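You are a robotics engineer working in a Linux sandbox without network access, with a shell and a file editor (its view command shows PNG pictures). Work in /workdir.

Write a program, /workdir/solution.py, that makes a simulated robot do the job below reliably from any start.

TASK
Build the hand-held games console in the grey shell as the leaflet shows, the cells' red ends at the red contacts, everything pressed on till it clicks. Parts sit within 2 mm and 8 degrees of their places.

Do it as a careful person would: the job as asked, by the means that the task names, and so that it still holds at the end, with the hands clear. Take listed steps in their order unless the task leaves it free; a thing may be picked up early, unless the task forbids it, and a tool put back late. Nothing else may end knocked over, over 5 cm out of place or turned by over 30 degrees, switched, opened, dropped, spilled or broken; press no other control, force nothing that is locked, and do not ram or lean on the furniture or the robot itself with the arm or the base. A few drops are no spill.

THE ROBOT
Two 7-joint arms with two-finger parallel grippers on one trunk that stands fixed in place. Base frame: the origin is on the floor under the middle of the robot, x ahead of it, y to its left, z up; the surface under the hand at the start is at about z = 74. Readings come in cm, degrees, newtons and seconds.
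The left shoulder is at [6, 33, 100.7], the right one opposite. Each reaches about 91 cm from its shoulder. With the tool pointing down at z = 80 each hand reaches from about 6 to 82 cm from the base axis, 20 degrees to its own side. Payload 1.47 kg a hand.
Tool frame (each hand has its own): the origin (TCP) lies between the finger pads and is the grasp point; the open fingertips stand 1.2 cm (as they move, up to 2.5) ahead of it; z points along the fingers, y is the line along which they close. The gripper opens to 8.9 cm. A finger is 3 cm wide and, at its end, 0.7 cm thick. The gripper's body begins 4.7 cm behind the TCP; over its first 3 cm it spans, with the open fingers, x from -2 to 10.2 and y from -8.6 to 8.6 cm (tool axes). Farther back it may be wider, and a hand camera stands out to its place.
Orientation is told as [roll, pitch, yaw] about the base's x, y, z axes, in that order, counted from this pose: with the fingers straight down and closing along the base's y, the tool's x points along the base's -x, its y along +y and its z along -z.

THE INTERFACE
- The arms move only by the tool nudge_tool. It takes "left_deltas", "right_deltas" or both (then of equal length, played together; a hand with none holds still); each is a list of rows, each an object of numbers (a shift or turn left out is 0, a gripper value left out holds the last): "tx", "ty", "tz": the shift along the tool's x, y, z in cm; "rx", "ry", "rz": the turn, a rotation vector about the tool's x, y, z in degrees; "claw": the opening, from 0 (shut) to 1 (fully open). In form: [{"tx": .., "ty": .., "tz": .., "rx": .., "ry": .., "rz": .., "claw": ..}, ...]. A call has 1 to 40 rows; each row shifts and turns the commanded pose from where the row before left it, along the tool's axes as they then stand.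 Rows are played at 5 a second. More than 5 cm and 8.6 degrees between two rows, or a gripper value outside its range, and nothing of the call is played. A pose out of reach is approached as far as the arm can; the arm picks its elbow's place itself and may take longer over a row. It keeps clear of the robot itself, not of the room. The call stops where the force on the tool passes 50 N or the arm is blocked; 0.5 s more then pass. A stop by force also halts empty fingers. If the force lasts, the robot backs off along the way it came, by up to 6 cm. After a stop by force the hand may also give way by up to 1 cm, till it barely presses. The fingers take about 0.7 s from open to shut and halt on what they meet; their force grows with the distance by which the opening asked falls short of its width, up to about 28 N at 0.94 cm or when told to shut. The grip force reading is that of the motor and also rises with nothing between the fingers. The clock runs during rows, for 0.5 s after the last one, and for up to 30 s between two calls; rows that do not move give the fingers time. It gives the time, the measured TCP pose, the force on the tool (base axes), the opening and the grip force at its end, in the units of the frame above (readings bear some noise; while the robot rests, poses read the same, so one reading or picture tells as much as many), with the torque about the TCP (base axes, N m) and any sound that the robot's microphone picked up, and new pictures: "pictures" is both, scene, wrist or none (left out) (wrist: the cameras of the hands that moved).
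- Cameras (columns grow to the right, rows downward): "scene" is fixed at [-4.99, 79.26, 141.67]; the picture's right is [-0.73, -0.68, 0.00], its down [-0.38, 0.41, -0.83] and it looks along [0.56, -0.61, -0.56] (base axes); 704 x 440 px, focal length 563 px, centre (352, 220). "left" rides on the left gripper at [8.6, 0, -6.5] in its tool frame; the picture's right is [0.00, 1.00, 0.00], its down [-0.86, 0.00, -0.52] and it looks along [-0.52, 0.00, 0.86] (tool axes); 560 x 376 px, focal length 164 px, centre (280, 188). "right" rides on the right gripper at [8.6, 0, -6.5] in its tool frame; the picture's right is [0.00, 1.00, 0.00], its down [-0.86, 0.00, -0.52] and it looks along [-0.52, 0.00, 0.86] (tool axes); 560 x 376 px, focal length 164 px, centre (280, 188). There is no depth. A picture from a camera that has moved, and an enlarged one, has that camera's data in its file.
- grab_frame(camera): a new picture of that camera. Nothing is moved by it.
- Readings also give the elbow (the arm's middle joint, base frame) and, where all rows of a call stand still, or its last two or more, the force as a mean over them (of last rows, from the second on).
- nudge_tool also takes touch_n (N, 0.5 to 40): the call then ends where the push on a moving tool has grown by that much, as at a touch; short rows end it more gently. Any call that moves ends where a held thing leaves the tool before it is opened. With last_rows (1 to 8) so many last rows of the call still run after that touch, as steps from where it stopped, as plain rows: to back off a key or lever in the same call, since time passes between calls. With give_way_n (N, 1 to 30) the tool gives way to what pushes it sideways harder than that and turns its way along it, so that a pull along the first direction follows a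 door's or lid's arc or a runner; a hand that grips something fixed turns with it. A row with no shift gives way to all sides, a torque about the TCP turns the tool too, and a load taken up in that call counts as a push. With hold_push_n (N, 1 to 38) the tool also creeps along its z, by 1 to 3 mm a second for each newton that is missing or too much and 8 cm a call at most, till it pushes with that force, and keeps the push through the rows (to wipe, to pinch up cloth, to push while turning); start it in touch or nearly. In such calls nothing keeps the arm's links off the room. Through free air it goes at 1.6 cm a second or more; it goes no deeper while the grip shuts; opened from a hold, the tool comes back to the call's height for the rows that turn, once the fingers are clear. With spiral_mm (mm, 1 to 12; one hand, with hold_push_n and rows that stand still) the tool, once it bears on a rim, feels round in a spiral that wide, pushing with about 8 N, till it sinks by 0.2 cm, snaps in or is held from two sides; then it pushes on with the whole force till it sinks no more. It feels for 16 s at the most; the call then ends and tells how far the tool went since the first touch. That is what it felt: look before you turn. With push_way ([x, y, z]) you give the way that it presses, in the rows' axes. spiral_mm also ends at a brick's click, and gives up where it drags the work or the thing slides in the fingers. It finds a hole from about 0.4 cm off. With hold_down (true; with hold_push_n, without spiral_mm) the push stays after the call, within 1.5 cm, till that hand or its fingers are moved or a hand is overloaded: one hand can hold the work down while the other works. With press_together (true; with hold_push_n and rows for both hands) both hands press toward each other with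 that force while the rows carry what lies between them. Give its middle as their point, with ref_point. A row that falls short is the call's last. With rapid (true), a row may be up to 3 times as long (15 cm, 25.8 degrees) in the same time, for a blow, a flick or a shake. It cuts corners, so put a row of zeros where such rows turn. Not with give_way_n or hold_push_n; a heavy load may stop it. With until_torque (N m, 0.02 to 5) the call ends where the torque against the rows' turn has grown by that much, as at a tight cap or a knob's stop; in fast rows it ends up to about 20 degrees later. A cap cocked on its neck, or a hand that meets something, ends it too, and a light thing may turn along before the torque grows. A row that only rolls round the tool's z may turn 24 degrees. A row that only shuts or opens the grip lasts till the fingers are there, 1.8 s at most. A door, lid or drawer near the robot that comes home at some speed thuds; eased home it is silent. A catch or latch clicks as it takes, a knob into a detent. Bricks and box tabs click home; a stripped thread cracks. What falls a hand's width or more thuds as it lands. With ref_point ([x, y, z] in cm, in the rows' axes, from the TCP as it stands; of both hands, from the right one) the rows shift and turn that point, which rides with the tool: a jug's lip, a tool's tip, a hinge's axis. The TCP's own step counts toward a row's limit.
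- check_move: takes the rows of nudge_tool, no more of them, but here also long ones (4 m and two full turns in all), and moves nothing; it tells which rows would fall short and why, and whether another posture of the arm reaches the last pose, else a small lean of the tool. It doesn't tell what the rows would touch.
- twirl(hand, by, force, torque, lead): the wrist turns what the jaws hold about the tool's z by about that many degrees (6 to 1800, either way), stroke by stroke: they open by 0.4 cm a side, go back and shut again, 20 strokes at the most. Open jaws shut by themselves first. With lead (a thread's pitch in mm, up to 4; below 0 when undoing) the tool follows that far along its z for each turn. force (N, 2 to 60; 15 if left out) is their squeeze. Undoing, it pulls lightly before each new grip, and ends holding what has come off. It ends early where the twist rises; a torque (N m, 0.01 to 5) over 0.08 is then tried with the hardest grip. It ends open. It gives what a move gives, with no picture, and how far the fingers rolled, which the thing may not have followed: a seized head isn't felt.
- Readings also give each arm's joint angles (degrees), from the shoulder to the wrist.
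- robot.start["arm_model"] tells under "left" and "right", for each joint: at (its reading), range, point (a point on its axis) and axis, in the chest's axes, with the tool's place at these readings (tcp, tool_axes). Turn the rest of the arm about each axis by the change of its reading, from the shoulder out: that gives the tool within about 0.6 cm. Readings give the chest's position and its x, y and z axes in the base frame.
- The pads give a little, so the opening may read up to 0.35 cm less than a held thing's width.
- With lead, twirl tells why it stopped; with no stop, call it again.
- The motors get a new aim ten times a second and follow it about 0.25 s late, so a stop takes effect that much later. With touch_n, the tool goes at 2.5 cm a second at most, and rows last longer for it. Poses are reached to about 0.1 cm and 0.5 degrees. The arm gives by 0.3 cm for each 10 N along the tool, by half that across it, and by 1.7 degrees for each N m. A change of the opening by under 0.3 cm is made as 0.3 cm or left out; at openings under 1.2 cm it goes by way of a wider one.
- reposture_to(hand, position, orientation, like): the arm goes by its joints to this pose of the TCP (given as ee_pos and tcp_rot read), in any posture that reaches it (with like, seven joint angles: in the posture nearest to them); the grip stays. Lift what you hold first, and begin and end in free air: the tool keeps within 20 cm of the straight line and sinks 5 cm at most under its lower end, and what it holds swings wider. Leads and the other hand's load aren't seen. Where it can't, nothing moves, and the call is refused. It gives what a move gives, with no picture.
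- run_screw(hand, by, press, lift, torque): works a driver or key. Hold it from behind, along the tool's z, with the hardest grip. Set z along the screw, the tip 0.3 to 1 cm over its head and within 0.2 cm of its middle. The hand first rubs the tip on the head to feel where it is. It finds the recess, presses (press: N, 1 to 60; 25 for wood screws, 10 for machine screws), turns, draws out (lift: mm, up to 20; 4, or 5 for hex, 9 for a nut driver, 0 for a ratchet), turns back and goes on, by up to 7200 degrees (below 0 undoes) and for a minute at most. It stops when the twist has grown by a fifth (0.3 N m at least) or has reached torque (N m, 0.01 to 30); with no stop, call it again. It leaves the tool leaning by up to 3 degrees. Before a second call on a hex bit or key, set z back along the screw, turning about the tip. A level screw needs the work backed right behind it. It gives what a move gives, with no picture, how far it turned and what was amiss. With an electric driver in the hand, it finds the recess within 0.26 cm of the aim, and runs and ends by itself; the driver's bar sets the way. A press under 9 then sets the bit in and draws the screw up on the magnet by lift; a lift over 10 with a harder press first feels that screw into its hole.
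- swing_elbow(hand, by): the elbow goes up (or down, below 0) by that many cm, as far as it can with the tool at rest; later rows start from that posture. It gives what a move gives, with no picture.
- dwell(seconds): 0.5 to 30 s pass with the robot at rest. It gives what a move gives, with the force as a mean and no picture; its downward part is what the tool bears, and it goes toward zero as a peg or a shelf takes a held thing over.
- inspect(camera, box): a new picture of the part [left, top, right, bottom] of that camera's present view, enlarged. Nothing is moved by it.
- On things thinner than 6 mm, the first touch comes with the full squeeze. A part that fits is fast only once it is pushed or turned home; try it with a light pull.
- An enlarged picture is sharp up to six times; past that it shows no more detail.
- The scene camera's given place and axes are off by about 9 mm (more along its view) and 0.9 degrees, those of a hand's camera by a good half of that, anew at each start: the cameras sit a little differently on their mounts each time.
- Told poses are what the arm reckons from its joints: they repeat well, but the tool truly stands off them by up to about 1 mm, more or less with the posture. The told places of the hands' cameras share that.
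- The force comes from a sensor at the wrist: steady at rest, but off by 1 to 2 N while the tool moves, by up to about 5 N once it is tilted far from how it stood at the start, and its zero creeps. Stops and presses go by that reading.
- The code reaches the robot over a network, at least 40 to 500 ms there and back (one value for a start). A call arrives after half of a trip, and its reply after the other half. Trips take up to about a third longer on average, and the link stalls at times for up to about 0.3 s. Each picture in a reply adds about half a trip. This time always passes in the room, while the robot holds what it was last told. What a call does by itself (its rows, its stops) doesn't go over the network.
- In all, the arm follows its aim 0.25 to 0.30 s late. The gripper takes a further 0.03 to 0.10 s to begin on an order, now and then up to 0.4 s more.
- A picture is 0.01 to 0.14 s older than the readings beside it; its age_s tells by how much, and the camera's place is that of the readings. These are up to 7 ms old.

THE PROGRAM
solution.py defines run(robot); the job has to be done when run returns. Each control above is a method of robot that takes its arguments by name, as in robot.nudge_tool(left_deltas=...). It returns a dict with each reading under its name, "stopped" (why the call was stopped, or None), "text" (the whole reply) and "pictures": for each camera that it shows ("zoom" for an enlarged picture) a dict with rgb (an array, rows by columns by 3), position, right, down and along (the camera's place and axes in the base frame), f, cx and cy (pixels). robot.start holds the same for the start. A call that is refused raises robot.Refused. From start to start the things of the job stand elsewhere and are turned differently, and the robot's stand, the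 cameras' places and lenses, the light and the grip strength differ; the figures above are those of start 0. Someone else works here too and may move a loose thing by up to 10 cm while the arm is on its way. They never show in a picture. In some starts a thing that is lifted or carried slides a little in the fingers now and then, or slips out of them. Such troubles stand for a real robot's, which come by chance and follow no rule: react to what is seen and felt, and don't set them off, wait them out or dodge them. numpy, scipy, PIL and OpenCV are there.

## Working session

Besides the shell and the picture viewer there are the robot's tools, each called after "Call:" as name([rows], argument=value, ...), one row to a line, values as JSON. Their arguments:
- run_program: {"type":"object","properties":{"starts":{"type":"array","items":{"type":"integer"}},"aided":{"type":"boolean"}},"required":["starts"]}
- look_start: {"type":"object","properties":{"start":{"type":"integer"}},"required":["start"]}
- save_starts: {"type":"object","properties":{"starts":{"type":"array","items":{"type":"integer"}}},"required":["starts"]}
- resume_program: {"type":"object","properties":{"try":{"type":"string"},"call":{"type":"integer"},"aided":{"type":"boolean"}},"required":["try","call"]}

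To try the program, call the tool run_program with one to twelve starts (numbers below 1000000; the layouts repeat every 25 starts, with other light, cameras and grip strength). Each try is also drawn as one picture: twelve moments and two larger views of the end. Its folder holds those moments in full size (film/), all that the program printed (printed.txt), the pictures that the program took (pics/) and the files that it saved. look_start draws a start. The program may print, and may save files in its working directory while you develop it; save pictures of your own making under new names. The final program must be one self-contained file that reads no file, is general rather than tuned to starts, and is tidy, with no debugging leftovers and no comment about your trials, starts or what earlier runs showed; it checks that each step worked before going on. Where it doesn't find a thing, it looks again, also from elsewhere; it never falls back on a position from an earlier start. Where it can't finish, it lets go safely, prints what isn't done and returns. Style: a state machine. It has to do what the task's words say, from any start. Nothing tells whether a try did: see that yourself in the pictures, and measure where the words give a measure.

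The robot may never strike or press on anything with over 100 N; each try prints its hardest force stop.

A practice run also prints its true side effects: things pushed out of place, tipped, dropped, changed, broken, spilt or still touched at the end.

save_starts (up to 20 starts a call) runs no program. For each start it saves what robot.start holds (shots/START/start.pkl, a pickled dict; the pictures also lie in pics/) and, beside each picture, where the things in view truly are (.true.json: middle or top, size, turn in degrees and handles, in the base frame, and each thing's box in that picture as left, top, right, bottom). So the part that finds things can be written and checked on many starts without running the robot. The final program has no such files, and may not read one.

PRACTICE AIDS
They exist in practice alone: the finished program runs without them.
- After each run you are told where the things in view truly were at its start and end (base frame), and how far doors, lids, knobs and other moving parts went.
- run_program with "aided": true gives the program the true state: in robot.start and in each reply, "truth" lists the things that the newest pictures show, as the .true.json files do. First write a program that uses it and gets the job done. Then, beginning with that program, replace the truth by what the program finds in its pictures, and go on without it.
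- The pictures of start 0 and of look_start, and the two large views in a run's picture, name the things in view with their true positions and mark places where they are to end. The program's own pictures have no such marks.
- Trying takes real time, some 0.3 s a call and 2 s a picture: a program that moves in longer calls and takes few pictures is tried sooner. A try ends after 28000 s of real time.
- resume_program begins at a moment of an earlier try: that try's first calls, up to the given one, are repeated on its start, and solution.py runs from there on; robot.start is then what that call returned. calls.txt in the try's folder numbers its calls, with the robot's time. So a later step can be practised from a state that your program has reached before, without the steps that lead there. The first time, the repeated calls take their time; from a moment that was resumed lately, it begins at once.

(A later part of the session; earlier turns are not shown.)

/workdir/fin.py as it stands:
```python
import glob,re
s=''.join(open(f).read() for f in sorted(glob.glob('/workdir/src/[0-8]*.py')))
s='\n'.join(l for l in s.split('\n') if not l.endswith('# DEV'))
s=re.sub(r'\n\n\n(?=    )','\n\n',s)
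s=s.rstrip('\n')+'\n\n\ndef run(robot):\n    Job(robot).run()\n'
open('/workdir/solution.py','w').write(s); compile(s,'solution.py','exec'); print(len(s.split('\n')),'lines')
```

```bash
cd /workdir && sed -n 1,620p solution.py
```

```text
"""Builds the hand-held games console in its grey shell, in the leaflet's order."""
import itertools
import math
from collections import namedtuple

import cv2
import numpy as np
from numpy.linalg import inv, norm
from scipy import ndimage
from scipy.spatial.transform import Rotation as Rot


# ---------------------------------------------------------------- geometry

def frame(at=(0, 0, 0), turn=None):
    T = np.eye(4)
    T[:3, 3] = at
    if turn is not None:
        T[:3, :3] = turn
    return T


def spin(axis, degrees):
    return frame(turn=Rot.from_euler(axis, degrees, degrees=True).as_matrix())


def shift(x=0.0, y=0.0, z=0.0):
    return frame((x, y, z))


def raised(pose, height):
    return shift(z=height) @ pose


def twist(d):
    return frame(d[:3], Rot.from_rotvec(d[3:]).as_matrix())


def carry(T, points):
    return np.asarray(points, float) @ T[:3, :3].T + T[:3, 3]


def heading(v):
    return math.degrees(math.atan2(v[1], v[0]))


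def angle_between(A, B):
    return math.degrees(Rot.from_matrix(A[:3, :3].T @ B[:3, :3]).magnitude())


def wrap(degrees):
    return (degrees + 180) % 360 - 180


# ---------------------------------------------------------------- solid models

# An upright prism with rounded corners. wall > 0 makes it hollow. Letters in edges name the
# lines that show: t(op rim), b(ottom rim), s(ides), i(nner top rim).
Prism = namedtuple("Prism", "x y hx hy r z0 z1 edges wall", defaults=("ts", 0.0))
FACETS = np.array([(math.cos(a), math.sin(a)) for a in np.arange(8) * math.pi / 8])
CORNERS = np.array([(1, 1), (-1, 1), (-1, -1), (1, -1)])


def rod(x, y, r, z0, z1, edges="ts"):
    return Prism(x, y, r, r, r, z0, z1, edges)


def outline(hx, hy, r, step):
    """Points round a rounded rectangle, and the outward normals there."""
    points, normals = [], []
    centres = CORNERS * (hx - r, hy - r)
    for k in range(4):
        n = int(max(r * math.pi / 2 / step, 4)) if r > 0.14 else 0
        for a in (k + (np.arange(n) + 0.5) / max(n, 1)) * math.pi / 2:
            normals.append((math.cos(a), math.sin(a)))
            points.append(centres[k] + r * np.array(normals[-1]))
        side = np.round((-math.sin(k * math.pi / 2), math.cos(k * math.pi / 2)))
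        run = centres[(k + 1) % 4] - centres[k]
        n = math.ceil(norm(run) / step - 0.01)
        for t in (np.arange(n) + 0.5) / max(n, 1):
            normals.append(side)
            points.append(centres[k] + r * side + t * run)
    return np.array(points), np.array(normals)


def corners(p):
    """Points that span a prism."""
    a = np.radians([0, 30, 60, 90])
    arc = np.c_[np.cos(a), np.sin(a)] * p.r + (p.hx - p.r, p.hy - p.r)
    plan = np.unique(np.vstack([arc * c for c in CORNERS]).round(3), axis=0) + (p.x, p.y)
    return np.vstack([np.c_[plan, np.full(len(plan), z)] for z in {p.z0, p.z1}])


class Body:
    """Prisms that give edge points for fitting and that hide what lies behind them."""

    def __init__(self, prisms, step=0.3, keep=None):
        self.prisms, self.step, self.keep = prisms, step, keep
        rims = []
        for k, p in enumerate(prisms):
            for letter, z, inset in (("t", p.z1, 0), ("b", p.z0, 0), ("i", p.z1, p.wall)):
                if letter in p.edges:
                    xy, n = outline(p.hx - inset, p.hy - inset, max(p.r - inset, 0), step)
                    one = np.ones(len(xy))
                    rims.append(np.c_[xy + (p.x, p.y), z * one, -n[:, 1], n[:, 0], 0 * one, k * one, ord(letter) * one])
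        self.rims = np.vstack(rims) if rims else np.zeros((0, 8))
        s = np.array([p[:7] + (p.wall,) for p in prisms if p.z1 - p.z0 > 0.03])
        mid = np.c_[s[:, :2] @ FACETS.T, (s[:, 5] + s[:, 6]) / 2]
        core = (s[:, 2:4] - s[:, 4:5]) @ np.abs(FACETS.T)
        self.hollow = s[:, 7] > 0
        self.outer = mid, np.c_[core + 0.97 * s[:, 4:5] - 0.015, (s[:, 6] - s[:, 5]) / 2 - 0.01]
        cavity = np.c_[core + s[:, 4:5] - s[:, 7:8] + 0.015, np.full(len(s), 99.0)]
        self.inner = mid[self.hollow], cavity[self.hollow]

    def edges(self, eye):
        """Edge points and their tangents, with the sides as they stand out for this eye."""
        rows = [self.rims]
        for k, p in enumerate(self.prisms):
            if "s" not in p.edges:
                continue
            n = max(2, int((p.z1 - p.z0) / self.step * (2 if p.r == p.hx else 1)))
            z = p.z0 + (np.arange(n) + 0.5) / n * (p.z1 - p.z0)
            for corner, side in itertools.product(CORNERS, (1, -1)):
                centre = corner * (p.hx - p.r, p.hy - p.r) + (p.x, p.y)
                v = eye[:2] - centre
                if norm(v) > p.r + 0.3:
                    a = math.atan2(v[1], v[0]) + side * math.acos(p.r / norm(v))
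                    c, s = math.cos(a), math.sin(a)
                    if c * corner[0] > 0 and s * corner[1] > 0:
                        rows.append([(centre[0] + p.r * c, centre[1] + p.r * s, h, 0, 0, 1, k, 0) for h in z])
        rows = np.vstack(rows)
        return rows[self.keep(rows)] if self.keep else rows

    def hides(self, points, eye):
        start = np.c_[points[:, :2] @ FACETS.T, points[:, 2]].astype("f")
        ray = np.r_[FACETS @ eye[:2], eye[2]].astype("f") - start
        rate = 1 / np.where(np.abs(ray) < 1e-6, 1e-6, ray)[:, None]

        def span(mid, half):
            t, w = (mid.astype("f") - start[:, None]) * rate, half.astype("f") * np.abs(rate)
            return (t - w).max(2).clip(0, None), (t + w).min(2).clip(None, 1)

        enter, leave = span(*self.outer)
        hit = enter < leave
        if self.hollow.any():
            a, b = span(*self.inner)
            hit[:, self.hollow] &= (enter[:, self.hollow] < a) | (leave[:, self.hollow] > b)
        return hit.any(1)


# ---------------------------------------------------------------- the kit

def ring(x, y, r, z):
    return rod(x, y, r, z, z, "t")


class Kind:
    """A sort of part: its shape, its colours (main colour first), the turn after which it looks the same (0: round),
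    and the stances, besides upright, in which it can rest on a table, with their tilts."""

    def __init__(self, prisms, paint, turn=360, step=0.2, **tilts):
        self.body, self.turn = Body(prisms, step), turn
        self.paint = [(colours.split(), [corners(p) for p in patches]) for colours, patches in paint.items()]
        self.hull = np.vstack([corners(p) for p in prisms])
        self.height, self.radius = self.hull[:, 2].max(), norm(self.hull[:, :2], axis=1).max()
        self.stances = dict(upright=np.eye(4), **{stance: self.resting(spin("y", tilt)) for stance, tilt in tilts.items()})

    def resting(self, turn):
        points = carry(turn, self.hull)
        return frame(-np.r_[(points.min(0) + points.max(0))[:2] / 2, points[:, 2].min()]) @ turn

    def standing(self, pose):
        """The stance nearest to this pose, and the base on which the part then stands."""
        stance = min(self.stances, key=lambda name: abs(math.acos(self.stances[name][2, 2]) - math.acos(np.clip(pose[2, 2], -1, 1))))
        rolls = range(0, 360, 2) if stance == "lying" else [0]
        return stance, max((pose @ spin("z", roll) @ inv(self.stances[stance]) for roll in rolls), key=lambda base: base[2, 2])

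    def period(self, stance):
        return 360 if stance == "lying" else self.turn


def shell_kind():
    prisms, posts = [], [(4.2, 3.4), (-4.2, 3.4), (3.9, 0), (-3.9, 0)]
    prisms += [Prism(0, 1.7, 5.5, 2.9, 0.5, 0, 2.3, "tb", 0.4), Prism(0, 1.7, 5.26, 2.66, 0.26, 2.3, 2.6, "ti", 0.16)]
    for x in (-8.5, 8.5):
        prisms += [Prism(x, 0, 2.8, 4.6, 1, 0, 2.3, "tbs", 0.4), Prism(x, 0, 2.56, 4.36, 0.76, 2.3, 2.6, "ti", 0.16)]
        posts += [(x + 1.6, 3.3), (x - 1.6, 3.3), (x + 1.3, -3.3), (x - 1.3, -3.3)]
    floor = [Prism(x, 0, 0.4, 2.81, 0, 0.22, 0.22, "t") for x in (-8.5, 8.5)]
    return Kind(prisms + floor + [rod(x, y, 0.35, 0.3, 2.3, "t") for x, y in posts], {"dark": prisms}, step=0.3)


def key_board_kind(colour, side, switches):
    board, stick = Prism(0, 0, 2.2, 3.9, 0.4, 0, 0.15, "tb"), rod(0, 2.2, 0.24, 1.5, 2.55, "s")
    headers = [Prism(x, 1.4, 0.13, 1.09, 0, 0.15, 1) for x in (-2.01, 2.01)]
    box, ball = Prism(0, 2.2, 0.8, 0.8, 0, 0.15, 1.16, "tbs"), ring(0, 2.2, 0.58, 1.2)
    keys = [Prism(x, y, 0.57, 0.57, 0, 0.15, 0.45, "tb") for x, y in switches]
    stems = [rod(x, y, 0.235, 0.5, 1, "s") for x, y in switches]
    holes = [ring(1.6 * side, 3.3, 0.19, 0.15), ring(-1.3 * side, -3.3, 0.19, 0.15)]
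    return Kind([board, box, ball, stick, *headers, *keys, *stems, *holes],
                {colour: [board], "light dark cream orange red": [box, *keys], "dark cream yellow": [*headers, ball, stick]})


def main_board_kind():
    board, ports = Prism(0, 0, 4.8, 2.3, 0.4, 0, 0.15, "tb"), [Prism(3.1, y, 0.72, 0.66, 0, 0.15, 0.82, "tb") for y in (0.8, -0.8)]
    sockets = [Prism(0, 1.3, 1.81, 0.42, 0, 0.15, 0.74, "tbs"), Prism(-0.4, -1.3, 1.41, 0.42, 0, 0.15, 0.74, "tbs")]
    coil, capacitor = rod(-3.12, 0.56, 0.42, 0.15, 0.55, ""), rod(-3, -1.24, 0.33, 0.15, 0.85, "")
    return Kind([board, *ports, *sockets, coil, capacitor, ring(-4.2, 1.7, 0.19, 0.15), ring(3.9, -1.7, 0.19, 0.15)],
                {"green": [board], "dark green cream yellow": sockets, "light dark": ports})


def module_kind():
    board, sink = Prism(0, 0, 2, 1.8, 0.2, 0.55, 0.68, "tb"), Prism(0.4, 0, 1.1, 1.1, 0, 0.68, 1.35)
    chip, fins = Prism(-1.39, 0, 0.4, 0.65, 0, 0.68, 0.78, "t"), sink._replace(z0=sink.z1)
    return Kind([board, sink, chip], {"blue": [board], "dark light": [chip], "light dark blue": [sink], "light dark": [fins]}, step=0.12)


def cover_kind(colour, *holes):
    lid, holes = Prism(0, 0, 2.8, 4.6, 1, 0, 1.85, "tbs"), [ring(x, y, r, 1.85) for x, y, r in holes]
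    return Kind([lid, *holes], {colour: [lid], "table dark green": holes})


def plain_kind(colour, prisms, **options):
    return Kind(prisms, {colour: prisms}, **options)


def button_kind(colour):
    prisms = [rod(0, 0, 0.775, 0, 0.635, "tbs"), rod(0, 0, 0.64, 0.635, 1.69), rod(0, 0, 0.5, 1.69, 1.88, "t"), ring(0, 0, 0.33, 0)]
    return plain_kind(colour, prisms, turn=0, step=0.1, lying=97, inverted=180)


def pad_kind():
    arms = [Prism(0, 0, hx, hy, 0, 1.55, 1.9, "t") for hx, hy in ((1.08, 0.385), (0.385, 1.08))]
    kind = plain_kind("dark", [rod(0, 0, 1.59, 0, 0.64, "tbs"), rod(0, 0, 1.35, 0.64, 1.54), *arms], turn=90, step=0.12, lying=104, inverted=180)
    kind.body.keep = lambda rows: np.abs(rows[:, :2]).max(1) > 0.4
    return kind


def cell_kind():
    can, tip = rod(0, 0, 0.9, -3.23, 2.2, "tbs"), rod(0, 0, 0.91, 2.2, 3.18)
    kind = Kind([can, tip, ring(0, 0, 0.46, 3.26)], {"teal": [can], "red": [tip]}, turn=0, step=0.15, lying=90)
    del kind.stances["upright"]
    return kind


KINDS = dict(
    shell=shell_kind(), cell=cell_kind(), main=main_board_kind(), module=module_kind(),
    white=key_board_kind("light", -1, [(0, -1.6)]), purple=key_board_kind("purple", 1, [(0.9, -0.7), (-0.9, -2.1)]),
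    yellow=button_kind("yellow"), red=button_kind("red"), pad=pad_kind(),
    orange=cover_kind("orange", (0, 2.2, 0.725), (0, -1.6, 1.43)),
    cream=cover_kind("cream light", (0, 2.2, 0.725), (0.9, -0.7, 0.725), (-0.9, -2.1, 0.725)),
    screen=plain_kind("dark", [Prism(0, 0, 5.5, 2.9, 0.5, 0, 1.86, "tbs"), Prism(0, 0, 4.65, 2.42, 0, 1.88, 1.88, "t"),
                               Prism(0, 0, 4.48, 2.26, 0, 1.88, 1.88, "t")], turn=180),
    cap=plain_kind("dark", [rod(0, 0, 0.98, 0, 0.1, "b"), rod(0, 0, 0.95, 0.92, 1.52, "tbs"), rod(0, 0, 0.83, 1.52, 1.64, "t")],
                   turn=0, step=0.1, lying=90, inverted=180),
    rest=plain_kind("light teal red", [Prism(0, 0, 4.2, 2.8, 0, 0, 0.4, "tb")], turn=180))

# How a part is taken: turns of the hand (0 closes along y), middle and width of the grip, height of the fingertips,
# their least height when the hand leans, how far the grip may then be shifted along the part, and how far it may lean sideways.
Grip = namedtuple("Grip", "turns x y width tip floor slide roll", defaults=(0.0, 0))
ALONG_Y, ALONG_X, ANY_WAY = (0, 180), (90, 270), tuple(range(0, 360, 15))
GRIPS = dict(
    shell=Grip(ALONG_Y, 0, 1.7, 5.8, 0.8, 0.3, 2.0, 6), cell=Grip(ALONG_Y, 0, 0, 1.82, 0.52, 0.15, 1.0, 6),
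    main=Grip(ALONG_Y, -0.2, 0, 3.44, 0.3, 0.22, 0.4), module=Grip(ALONG_Y, 0.2, 0, 2.2, 0.8, 0.74),
    white=Grip(ALONG_X, 0, 1.2, 4.28, 0.42, 0.22), purple=Grip(ALONG_X, 0, 1.2, 4.28, 0.42, 0.22),
    yellow=Grip(ANY_WAY, 0, 0, 1.3, 0.8, 0.3), red=Grip(ANY_WAY, 0, 0, 1.3, 0.8, 0.3), pad=Grip(ANY_WAY, 0, 0, 2.7, 0.78, 0.3),
    orange=Grip(ALONG_X, 0, 0, 5.6, 0.6, 0.15, 2.0, 6), cream=Grip(ALONG_X, 0, 0, 5.6, 0.6, 0.15, 2.0, 6),
    screen=Grip(ALONG_Y, 0, 0, 5.8, 0.6, 0.15, 2.5, 6), cap=Grip(ANY_WAY, 0, 0, 1.9, 0.55, 0.2))

# Grips for a part that is only moved or tipped over, where there are others than the grip that seats it.
LYING_BUTTON = [Grip(ALONG_Y, -0.45, 0, 1.55, 0.2, 0.12), Grip(ALONG_X, 0, 0, 1.95, 0.2, 0.12)]
INVERTED_BUTTON = [Grip(ANY_WAY, 0, 0, 1.55, 0.8, 0.7)]
KEY_BOARD = [GRIPS["white"], Grip(ALONG_Y, 0, 2.2, 1.6, 0.42, 0.25)]
SHIFTING_GRIPS = {
    ("yellow", "lying"): LYING_BUTTON, ("yellow", "inverted"): INVERTED_BUTTON,
    ("red", "lying"): LYING_BUTTON, ("red", "inverted"): INVERTED_BUTTON,
    ("cap", "lying"): [Grip(ALONG_Y, -0.1, 0, 1.95, 0.2, 0.12), Grip(ALONG_X, 0, 0, 1.64, 0.2, 0.12)],
    ("cap", "inverted"): [Grip(ANY_WAY, 0, 0, 1.95, 0.2, 0.15)],
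    ("pad", "lying"): [Grip(ALONG_Y, -0.3, 0, 3.18, 0.6, 0.3)], ("pad", "inverted"): [Grip(ANY_WAY, 0, 0, 3.18, 0.8, 0.7)],
    ("cell", "lying"): [GRIPS["cell"], Grip(ALONG_X, 0, 0, 6.49, 0.3, 0.15)],
    ("main", "upright"): [GRIPS["main"], *(Grip(ALONG_X, 3.1, y, 1.44, 0.3, 0.24) for y in (-0.7, -1.1))],
    ("white", "upright"): KEY_BOARD, ("purple", "upright"): KEY_BOARD,
    ("module", "upright"): [Grip(ALONG_Y, 0, 0, 3.6, 0.15, 0.1), Grip(ALONG_X, 0, 0, 4.0, 0.15, 0.1), GRIPS["module"]]}

# The leaflet's steps: what goes in, on which part, where on that part, how far above its seat it first meets something,
# and whether it clicks home (the boards only rest on their pins).
Step = namedtuple("Step", "title kind parent seat entry clicks")
STEPS = [
    Step("left cell", "cell", "shell", shift(-8.5, 0, 0.28) @ spin("z", 90), 2.4, True),
    Step("right cell", "cell", "shell", shift(8.5, 0, 0.28) @ spin("z", 90), 2.4, True),
    Step("main board", "main", "shell", shift(0, 1.7, 2.3), 0.5, False),
    Step("computer module", "module", "main", shift(0, 0, 0.25), 0.5, True),
    Step("white key board", "white", "shell", shift(-8.5, 0, 2.3), 0.5, False),
    Step("purple key board", "purple", "shell", shift(8.5, 0, 2.3), 0.5, False),
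    Step("yellow button", "yellow", "purple", shift(-0.9, -2.1, 0.45), 0.6, True),
    Step("red button", "red", "purple", shift(0.9, -0.7, 0.45), 0.6, True),
    Step("direction pad", "pad", "white", shift(0, -1.6, 0.45), 0.6, True),
    Step("orange grip cover", "orange", "shell", shift(-8.5, 0, 2.3), 2.7, True),
< truncated lines 298-349 >
...1] * (1, -1)
        slope = np.c_[self.normal * view.f, -(self.normal * (self.uv - view.centre)).sum(1)] / depth[:, None]
        self.slope = slope @ view.pose[:3, :3].T
        self.scale = float(np.median(norm(self.slope, axis=1)))
        self.half = int(np.clip(reach * self.scale, 5, 120))
        line = self.uv[:, None] + np.arange(-self.half - 2, self.half + 3)[:, None] * self.normal[:, None]
        profile = 0
        for side in (-3, -1.5, 0, 1.5, 3):
            at = (line + side * min(1, self.scale / 25) * along[:, None]).astype("f")
            profile = profile + cv2.remap(view.tones, at, None, cv2.INTER_LINEAR, borderMode=cv2.BORDER_REPLICATE) / 5
        rise = norm(profile[:, 2:] - profile[:, :-2], axis=2) / 2
        a, b, c = rise[:, :-2], rise[:, 1:-1], rise[:, 2:]
        self.strength = (b >= a) * (b > c) * b ** 2 / (b ** 2 + (2.5 * view.grain) ** 2)
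        self.strength *= np.sqrt(b / (ndimage.maximum_filter1d(b, 9, axis=1) + 1e-9))
        self.strength[b < 1.3 * view.grain] = 0
        self.offset = np.arange(-self.half, self.half + 1) + (a - c) / np.minimum(2 * (a - 2 * b + c), -1e-9)

    def jacobian(self, pivot):
        """Pixels that each point moves across its edge for a small twist in the pivot's axes."""
        axes = pivot[:3, :3]
        return np.c_[self.slope @ axes, np.cross(self.points - pivot[:3, 3], self.slope) @ axes]

    def match(self, moved, width):
        """Offset and weight of the likeliest edge for each point, once it has moved so far."""
        weight = self.strength * np.exp(-0.5 * ((self.offset - moved[:, None]) / width) ** 2)
        pick = np.arange(self.count), weight.argmax(1)
        return self.offset[pick], weight[pick]


def scan(terms, spans):
    """The twist on a grid within the spans that brings most points of the (edges, jacobian) terms onto edges."""
    travel = spans * np.sqrt((np.vstack([jacobian for _, jacobian in terms]) ** 2).mean(0))
    pitch = 2.0
    while np.prod(2 * np.round(travel / pitch) + 1) > 16000:
        pitch *= 1.15
    grid = np.array(list(itertools.product(*[np.arange(-n, n + 1) * s / max(n, 1)
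                                             for s, n in zip(spans, np.round(travel / pitch))])), "f")
    k, score = np.arange(-int(2 * pitch), int(2 * pitch) + 1), 0
    for edges, jacobian in terms:
        every = max(1, edges.count * len(terms) // 260)
        near = ndimage.grey_dilation(edges.strength[::every], structure=-0.5 * (k[None] / pitch) ** 2, mode="constant")
        near = np.pad(near - 0.7 * near.mean(1, keepdims=True), ((0, 0), (1, 1))).astype("f")
        index = (grid @ jacobian[::every].T.astype("f") + edges.half + 1.5).astype(np.int32).clip(0, near.shape[1] - 1)
        score = score + near.ravel()[index + np.arange(len(near), dtype=np.int32) * near.shape[1]].mean(1)
    return grid[score.argmax()].astype(float), pitch


def settle(terms, stiffness, bias, widths):
    """Robust least squares over (edges, jacobian) terms, held toward bias by the stiffness."""
    step = np.zeros(len(stiffness))
    for width in widths:
        A, b = np.diag(stiffness), stiffness * bias
        for edges, jacobian in terms:
            offset, weight = edges.match(jacobian @ step, width)
            A, b = A + (jacobian.T * weight) @ jacobian, b + jacobian.T @ (weight * offset)
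        step = np.linalg.solve(A, b)
    return step


Fit = namedtuple("Fit", "pose score count")


def fit(views, body, pose, pivot, spans, slack, blinds=()):
    """Moves the body onto the pictures' edges, in the pivot's axes (cm and degrees).

    It is searched for within the spans; slack tells how far each way of moving is plausible.
    """
    def terms_at(place, axes, reach):
        found = [Edges(view, body, place, reach, blinds) for view in views]
        return [(edges, edges.jacobian(axes)) for edges in found if edges.count >= 10]

    units = np.array([1, 1, 1, *[math.pi / 180] * 3])
    spans, stiffness = np.array(spans) * units, 4 / (np.array(slack) * units + 1e-6) ** 2
    terms = terms_at(pose, pivot, 1.3 * norm(spans[:3]) + 4 * norm(spans[3:]))
    if not terms:
        return Fit(pose, 0.0, 0)
    total, pitch = scan(terms, spans)
    for widths in ((pitch, pitch, 2.0, 1.5), (1.5, 1.2, 1.0, 1.0), ()):
        here = pivot @ twist(total)
        moved = here @ inv(pivot) @ pose
        terms = terms_at(moved, frame(here[:3, 3], pivot[:3, :3]), 3 * pitch / terms[0][0].scale)
        if not terms:
            return Fit(pose, 0.0, 0)
        total = total + settle(terms, stiffness, -total, widths)
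    weights = np.concatenate([edges.match(np.zeros(edges.count), 1.2)[1] for edges, _ in terms])
    return Fit(moved, float(weights.mean()), len(weights))


# ---------------------------------------------------------------- finding parts by colour

# name, log(red / green), log(blue / green), log brightness (all against the table), spread of hue and of brightness
SWATCHES = [("table", 0, 0, -0.1, 0.04, 0.7), ("table", 0.015, 0.015, -0.75, 0.04, 0.35),
            ("dark", 0.1, 0.125, -0.6, 0.045, 0.6), ("dark", 0.07, 0.08, -1.7, 0.08, 0.35), ("dark", 0.02, 0.26, -1.4, 0.07, 0.4),
            ("light", 0.135, 0.04, 0.2, 0.04, 0.45), ("light", 0.11, 0.08, 0.7, 0.04, 0.3), ("cream", 0.17, -0.06, 0.2, 0.04, 0.7),
            ("green", -0.2, -0.24, -0.7, 0.11, 0.7), ("green", -0.65, -0.45, -1, 0.18, 0.7),
            ("teal", -0.7, -0.02, -0.3, 0.17, 1), ("teal", -0.3, 0, -0.3, 0.08, 1),
            ("blue", -0.15, 0.65, -0.6, 0.2, 0.7), ("blue", 0, 0.38, -0.3, 0.1, 0.5),
            ("purple", 0.65, 0.95, -0.6, 0.22, 1), ("purple", 0.38, 0.5, -0.4, 0.12, 1),
            ("red", 1.15, 0.02, -0.5, 0.22, 1), ("red", 0.58, 0.05, -0.5, 0.12, 1),
            ("yellow", 0.31, -1.15, -0.2, 0.2, 1), ("yellow", 0.26, -0.55, -0.1, 0.11, 1),
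            ("orange", 0.8, -1.05, -0.5, 0.2, 1), ("orange", 0.6, -0.5, -0.4, 0.13, 1)]
COLOURS = sorted({swatch[0] for swatch in SWATCHES}) + ["unseen"]
TABLE, UNSEEN = COLOURS.index("table"), COLOURS.index("unseen")


def hues(view):
    r, g, b = np.log(cv2.GaussianBlur(view.rgb.astype("f"), (0, 0), 1.0) + 6).transpose(2, 0, 1)
    return np.dstack([r - g, b - g, (r + g + b) / 3])


def table_hue(view):
    """The commonest colour of a picture that shows mostly table."""
    pixels = hues(view)[::3, ::3].reshape(-1, 3)
    for width in (0.1, 0.04):
        pixels = pixels[norm(pixels[:, :2] - np.median(pixels[:, :2], 0), axis=1) < width]
    return np.median(pixels, 0)


def colour_labels(view):
    h = hues(view) - view.table.astype("f")
    plain = h[..., 2][norm(h[..., :2], axis=2) < 0.04]
    if plain.size > 5000:
        h[..., 2] -= np.median(plain)
    cost = [((h[..., 0] - u) ** 2 + (h[..., 1] - v) ** 2) / spread ** 2 + ((h[..., 2] - light) / span) ** 2 + 1.5 * math.log(spread)
            for _, u, v, light, spread, span in SWATCHES]
    return np.array([COLOURS.index(swatch[0]) for swatch in SWATCHES], "u1")[np.argmin(cost, 0)]


class Grid:
    """Square cells on a level plane; arrays over it are indexed by y, then x."""

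    def __init__(self, low, high, pitch, z):
        self.low, self.pitch, self.z = np.array(low, float), pitch, z
        self.shape = tuple(np.ceil((np.array(high) - low) / pitch).astype(int)[::-1] + 1)

    def place(self, iy, ix):
        return np.stack([self.low[0] + self.pitch * ix, self.low[1] + self.pitch * iy, self.z + 0.0 * ix], -1)

    def cell(self, points):
        index = np.round((points[..., :2] - self.low) / self.pitch).astype(int)
        return index[..., 1].clip(0, self.shape[0] - 1), index[..., 0].clip(0, self.shape[1] - 1)

    def colours(self, view):
        if view.labels is None:
            view.labels = colour_labels(view)
        points = self.place(*np.indices(self.shape)).reshape(-1, 3)
        ok = view.shows(points, margin=0)
        u, v = view.project(points[ok])[0].round().astype(int).T
        labels = np.full(len(points), UNSEEN, "u1")
        labels[ok] = view.labels[v, u]
        return labels.reshape(self.shape)

    def draw(self, kind, pose, eye):
        """The part's patches of paint, numbered from 1, as this eye sees them against the plane."""
        canvas = np.zeros(self.shape, "u1")
        for k, (_, patches) in enumerate(kind.paint, 1):
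            for patch in patches:
                p = carry(pose, patch) - eye
                flat = eye[:2] + p[:, :2] * (self.z - eye[2]) / p[:, 2:]
                cv2.fillConvexPoly(canvas, cv2.convexHull(((flat - self.low) / self.pitch * 16).astype(np.int32)), k, shift=4)
        return canvas


def among(labels, colours):
    return np.isin(labels, [COLOURS.index(c) for c in colours]).astype("f")


def grown(mask, cells):
    return cv2.dilate(mask.astype("u1"), cv2.getStructuringElement(cv2.MORPH_ELLIPSE, (2 * cells + 1,) * 2)) > 0


def blobs(grid, labels, kind, stance):
    """Places that hold about as much of the part's main colour as the part would."""
    reach = norm(carry(kind.stances[stance], kind.hull)[:, :2], axis=1).max()
    sigma = 0.6 * reach / grid.pitch
    probe = Grid((-3 * reach,) * 2, (3 * reach,) * 2, grid.pitch, 0)
    expected = cv2.GaussianBlur((probe.draw(kind, kind.stances[stance], np.array([0, 0, 25.0])) == 1).astype("f"), (0, 0), sigma).max()
    share = cv2.GaussianBlur(among(labels, kind.paint[0][0]), (0, 0), sigma, borderType=cv2.BORDER_CONSTANT) / expected
    peaks = (share == ndimage.maximum_filter(share, int(2 * sigma) + 1)) & (share > 0.3) & (share < min(2, 0.97 / expected))
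    return [grid.place(*at) for at in np.argwhere(peaks)]


def match(view, kind, poses, window):
    """For each of these poses of the part, how well its colours can fit within the window, and the shift that it takes."""
    eye, hull = view.pose[:3, 3], np.array([carry(pose, kind.hull) for pose in poses]).reshape(-1, 3)
    level = (hull[:, 2].min() + hull[:, 2].max()) / 2
    flat = eye[:2] + (hull[:, :2] - eye[:2]) * (level - eye[2]) / (hull[:, 2:] - eye[2])
    pitch = max(0.07, kind.radius / 36)
    low, high, n = flat.min(0) - 6 * pitch, flat.max(0) + 6 * pitch, int(window / pitch)
    stamp = Grid(low, high, pitch, level)
    labels = Grid(low - n * pitch, high + (n + 1e-6) * pitch, pitch, level).colours(view)
    masks = [among(labels, colours) + np.float32(0.55) * (labels == UNSEEN) for colours, _ in kind.paint]
    masks.insert(0, (1 + among(labels, ["table"]) - among(labels, kind.paint[0][0][:1])) / 2)
    found = []
    for pose in poses:
        canvas = stamp.draw(kind, pose, eye)
        regions = [grown(canvas, 5) & ~grown(canvas, 1)] + [canvas == k for k in range(1, len(masks))]
        weights = np.sqrt([region.sum() for region in regions])
        score = sum(w * np.log(cv2.matchTemplate(mask, region.astype("f"), cv2.TM_CCORR).clip(0, None) / w ** 2 + 0.03)
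                    for mask, region, w in zip(masks, regions, weights) if w) / weights.sum()
        iy, ix = np.unravel_index(score.argmax(), score.shape)
        found.append((math.exp(score.max()), shift((ix - n) * pitch, (iy - n) * pitch)))
    return found


def placings(view, kind, stance, spot, window, least=0.55):
    """The one or two places and turns near the spot at which the part's colours fit best."""
    turns = np.arange(0, kind.period(stance) or 1, 6 if kind.radius > 8 else 10)
    bases = [frame(spot) @ spin("z", turn) for turn in turns]
    scores, moves = zip(*match(view, kind, [base @ kind.stances[stance] for base in bases], window))
    order = np.argsort(scores)[::-1]
    rivals = [k for k in order if abs(wrap(turns[k] - turns[order[0]])) > 60 and scores[k] > 0.93 * scores[order[0]]]
    return [moves[k] @ bases[k] for k in [order[0]] + rivals[:1] if scores[k] > least]


Sighting = namedtuple("Sighting", "score kind stance base edge")


def trace(view, kind, stance, base):
    """Fits the part's edges as it rests about on this base, and rates the outcome by edges and colours."""
    rest, turn = kind.stances[stance], 6 if kind.period(stance) else 0
    span = 0.9 if kind is KINDS["cell"] else 0.3
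    found = fit([view], kind.body, base @ rest, base, (span, 0.3, 0, 0, 0, turn), (1, 1, 0, 0, 0, 2 * turn))
    score = match(view, kind, [found.pose], 0.15)[0][0] * found.score ** 0.25
    return Sighting(score, kind, stance, found.pose @ inv(rest), found.score)


def sightings(view, looks, table, low=(15, -60), high=(105, 66)):
    """Everything in the picture that looks like one of these (kind, stance) pairs on the table."""
    grid = Grid(low, high, 0.25, table + 1)
    labels = grid.colours(view)
    rows, columns = np.nonzero(labels != UNSEEN)
    if not len(rows):
        return []
    grid = Grid(grid.place(rows.min(), columns.min())[:2], high, grid.pitch, grid.z)
    labels, seen = labels[rows.min():rows.max() + 1, columns.min():columns.max() + 1], []
    eye = view.pose[:3, 3]
    for kind, stance in looks:
        middle = table + carry(kind.stances[stance], kind.hull)[:, 2].max() / 2
        for seed in blobs(grid, labels, kind, stance):
            spot = np.r_[eye[:2] + (seed[:2] - eye[:2]) * (middle - eye[2]) / (seed[2] - eye[2]), table]
            seen += [trace(view, kind, stance, base) for base in placings(view, kind, stance, spot, 0.7 + 0.35 * kind.radius)]
    return seen


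SLANTS = [np.eye(4)] + [spin("z", way) @ spin("y", slant) @ spin("z", -way) for slant in (14, 29, 46) for way in range(0, 360, 45)]


def crossing(eyes, points):
    """The point nearest to the rays from the eyes through the points, and how far it misses them."""
    rays = (points - eyes) / norm(points - eyes, axis=1)[:, None]
    across = np.eye(3) - rays[:, :, None] * rays[:, None]
    point = np.linalg.solve(across.sum(0), np.einsum("kij,kj->i", across, eyes))
    return point, norm(np.einsum("kij,kj->ki", across, point - eyes), axis=1).max()


def middles(views, kind, stance, spot):
    """Places round the spot, on the table or up to a few cm above it, at which two pictures show the part's main colour."""
    grid = Grid(spot[:2] - 14, spot[:2] + 14, 0.25, spot[2] + 3)
    eyes = np.array([view.pose[:3, 3] for view in views])
    seeds = [blobs(grid, grid.colours(view), kind, stance) for view in views]
    crossings = [crossing(eyes, np.array(pair)) for pair in itertools.product(*seeds)]
    return [point for point, miss in crossings if miss < 0.4 + 0.2 * kind.radius and -3 < point[2] - spot[2] < 9]


def perchings(views, kind, stance, middle):
    """The likeliest bases, at any slant, for the part with its middle about here, from its colours in two pictures."""
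    rest, eyes = kind.stances[stance], np.array([view.pose[:3, 3] for view in views])
    below = shift(z=-carry(rest, kind.hull)[:, 2].max() / 2)
    turns = [slant @ spin("z", turn) @ below for slant in SLANTS for turn in range(0, kind.period(stance) or 1, 15)]
    matches = zip(*[match(view, kind, [frame(middle) @ turn @ rest for turn in turns], 0.7 + 0.35 * kind.radius) for view in views])
    guesses = []
```

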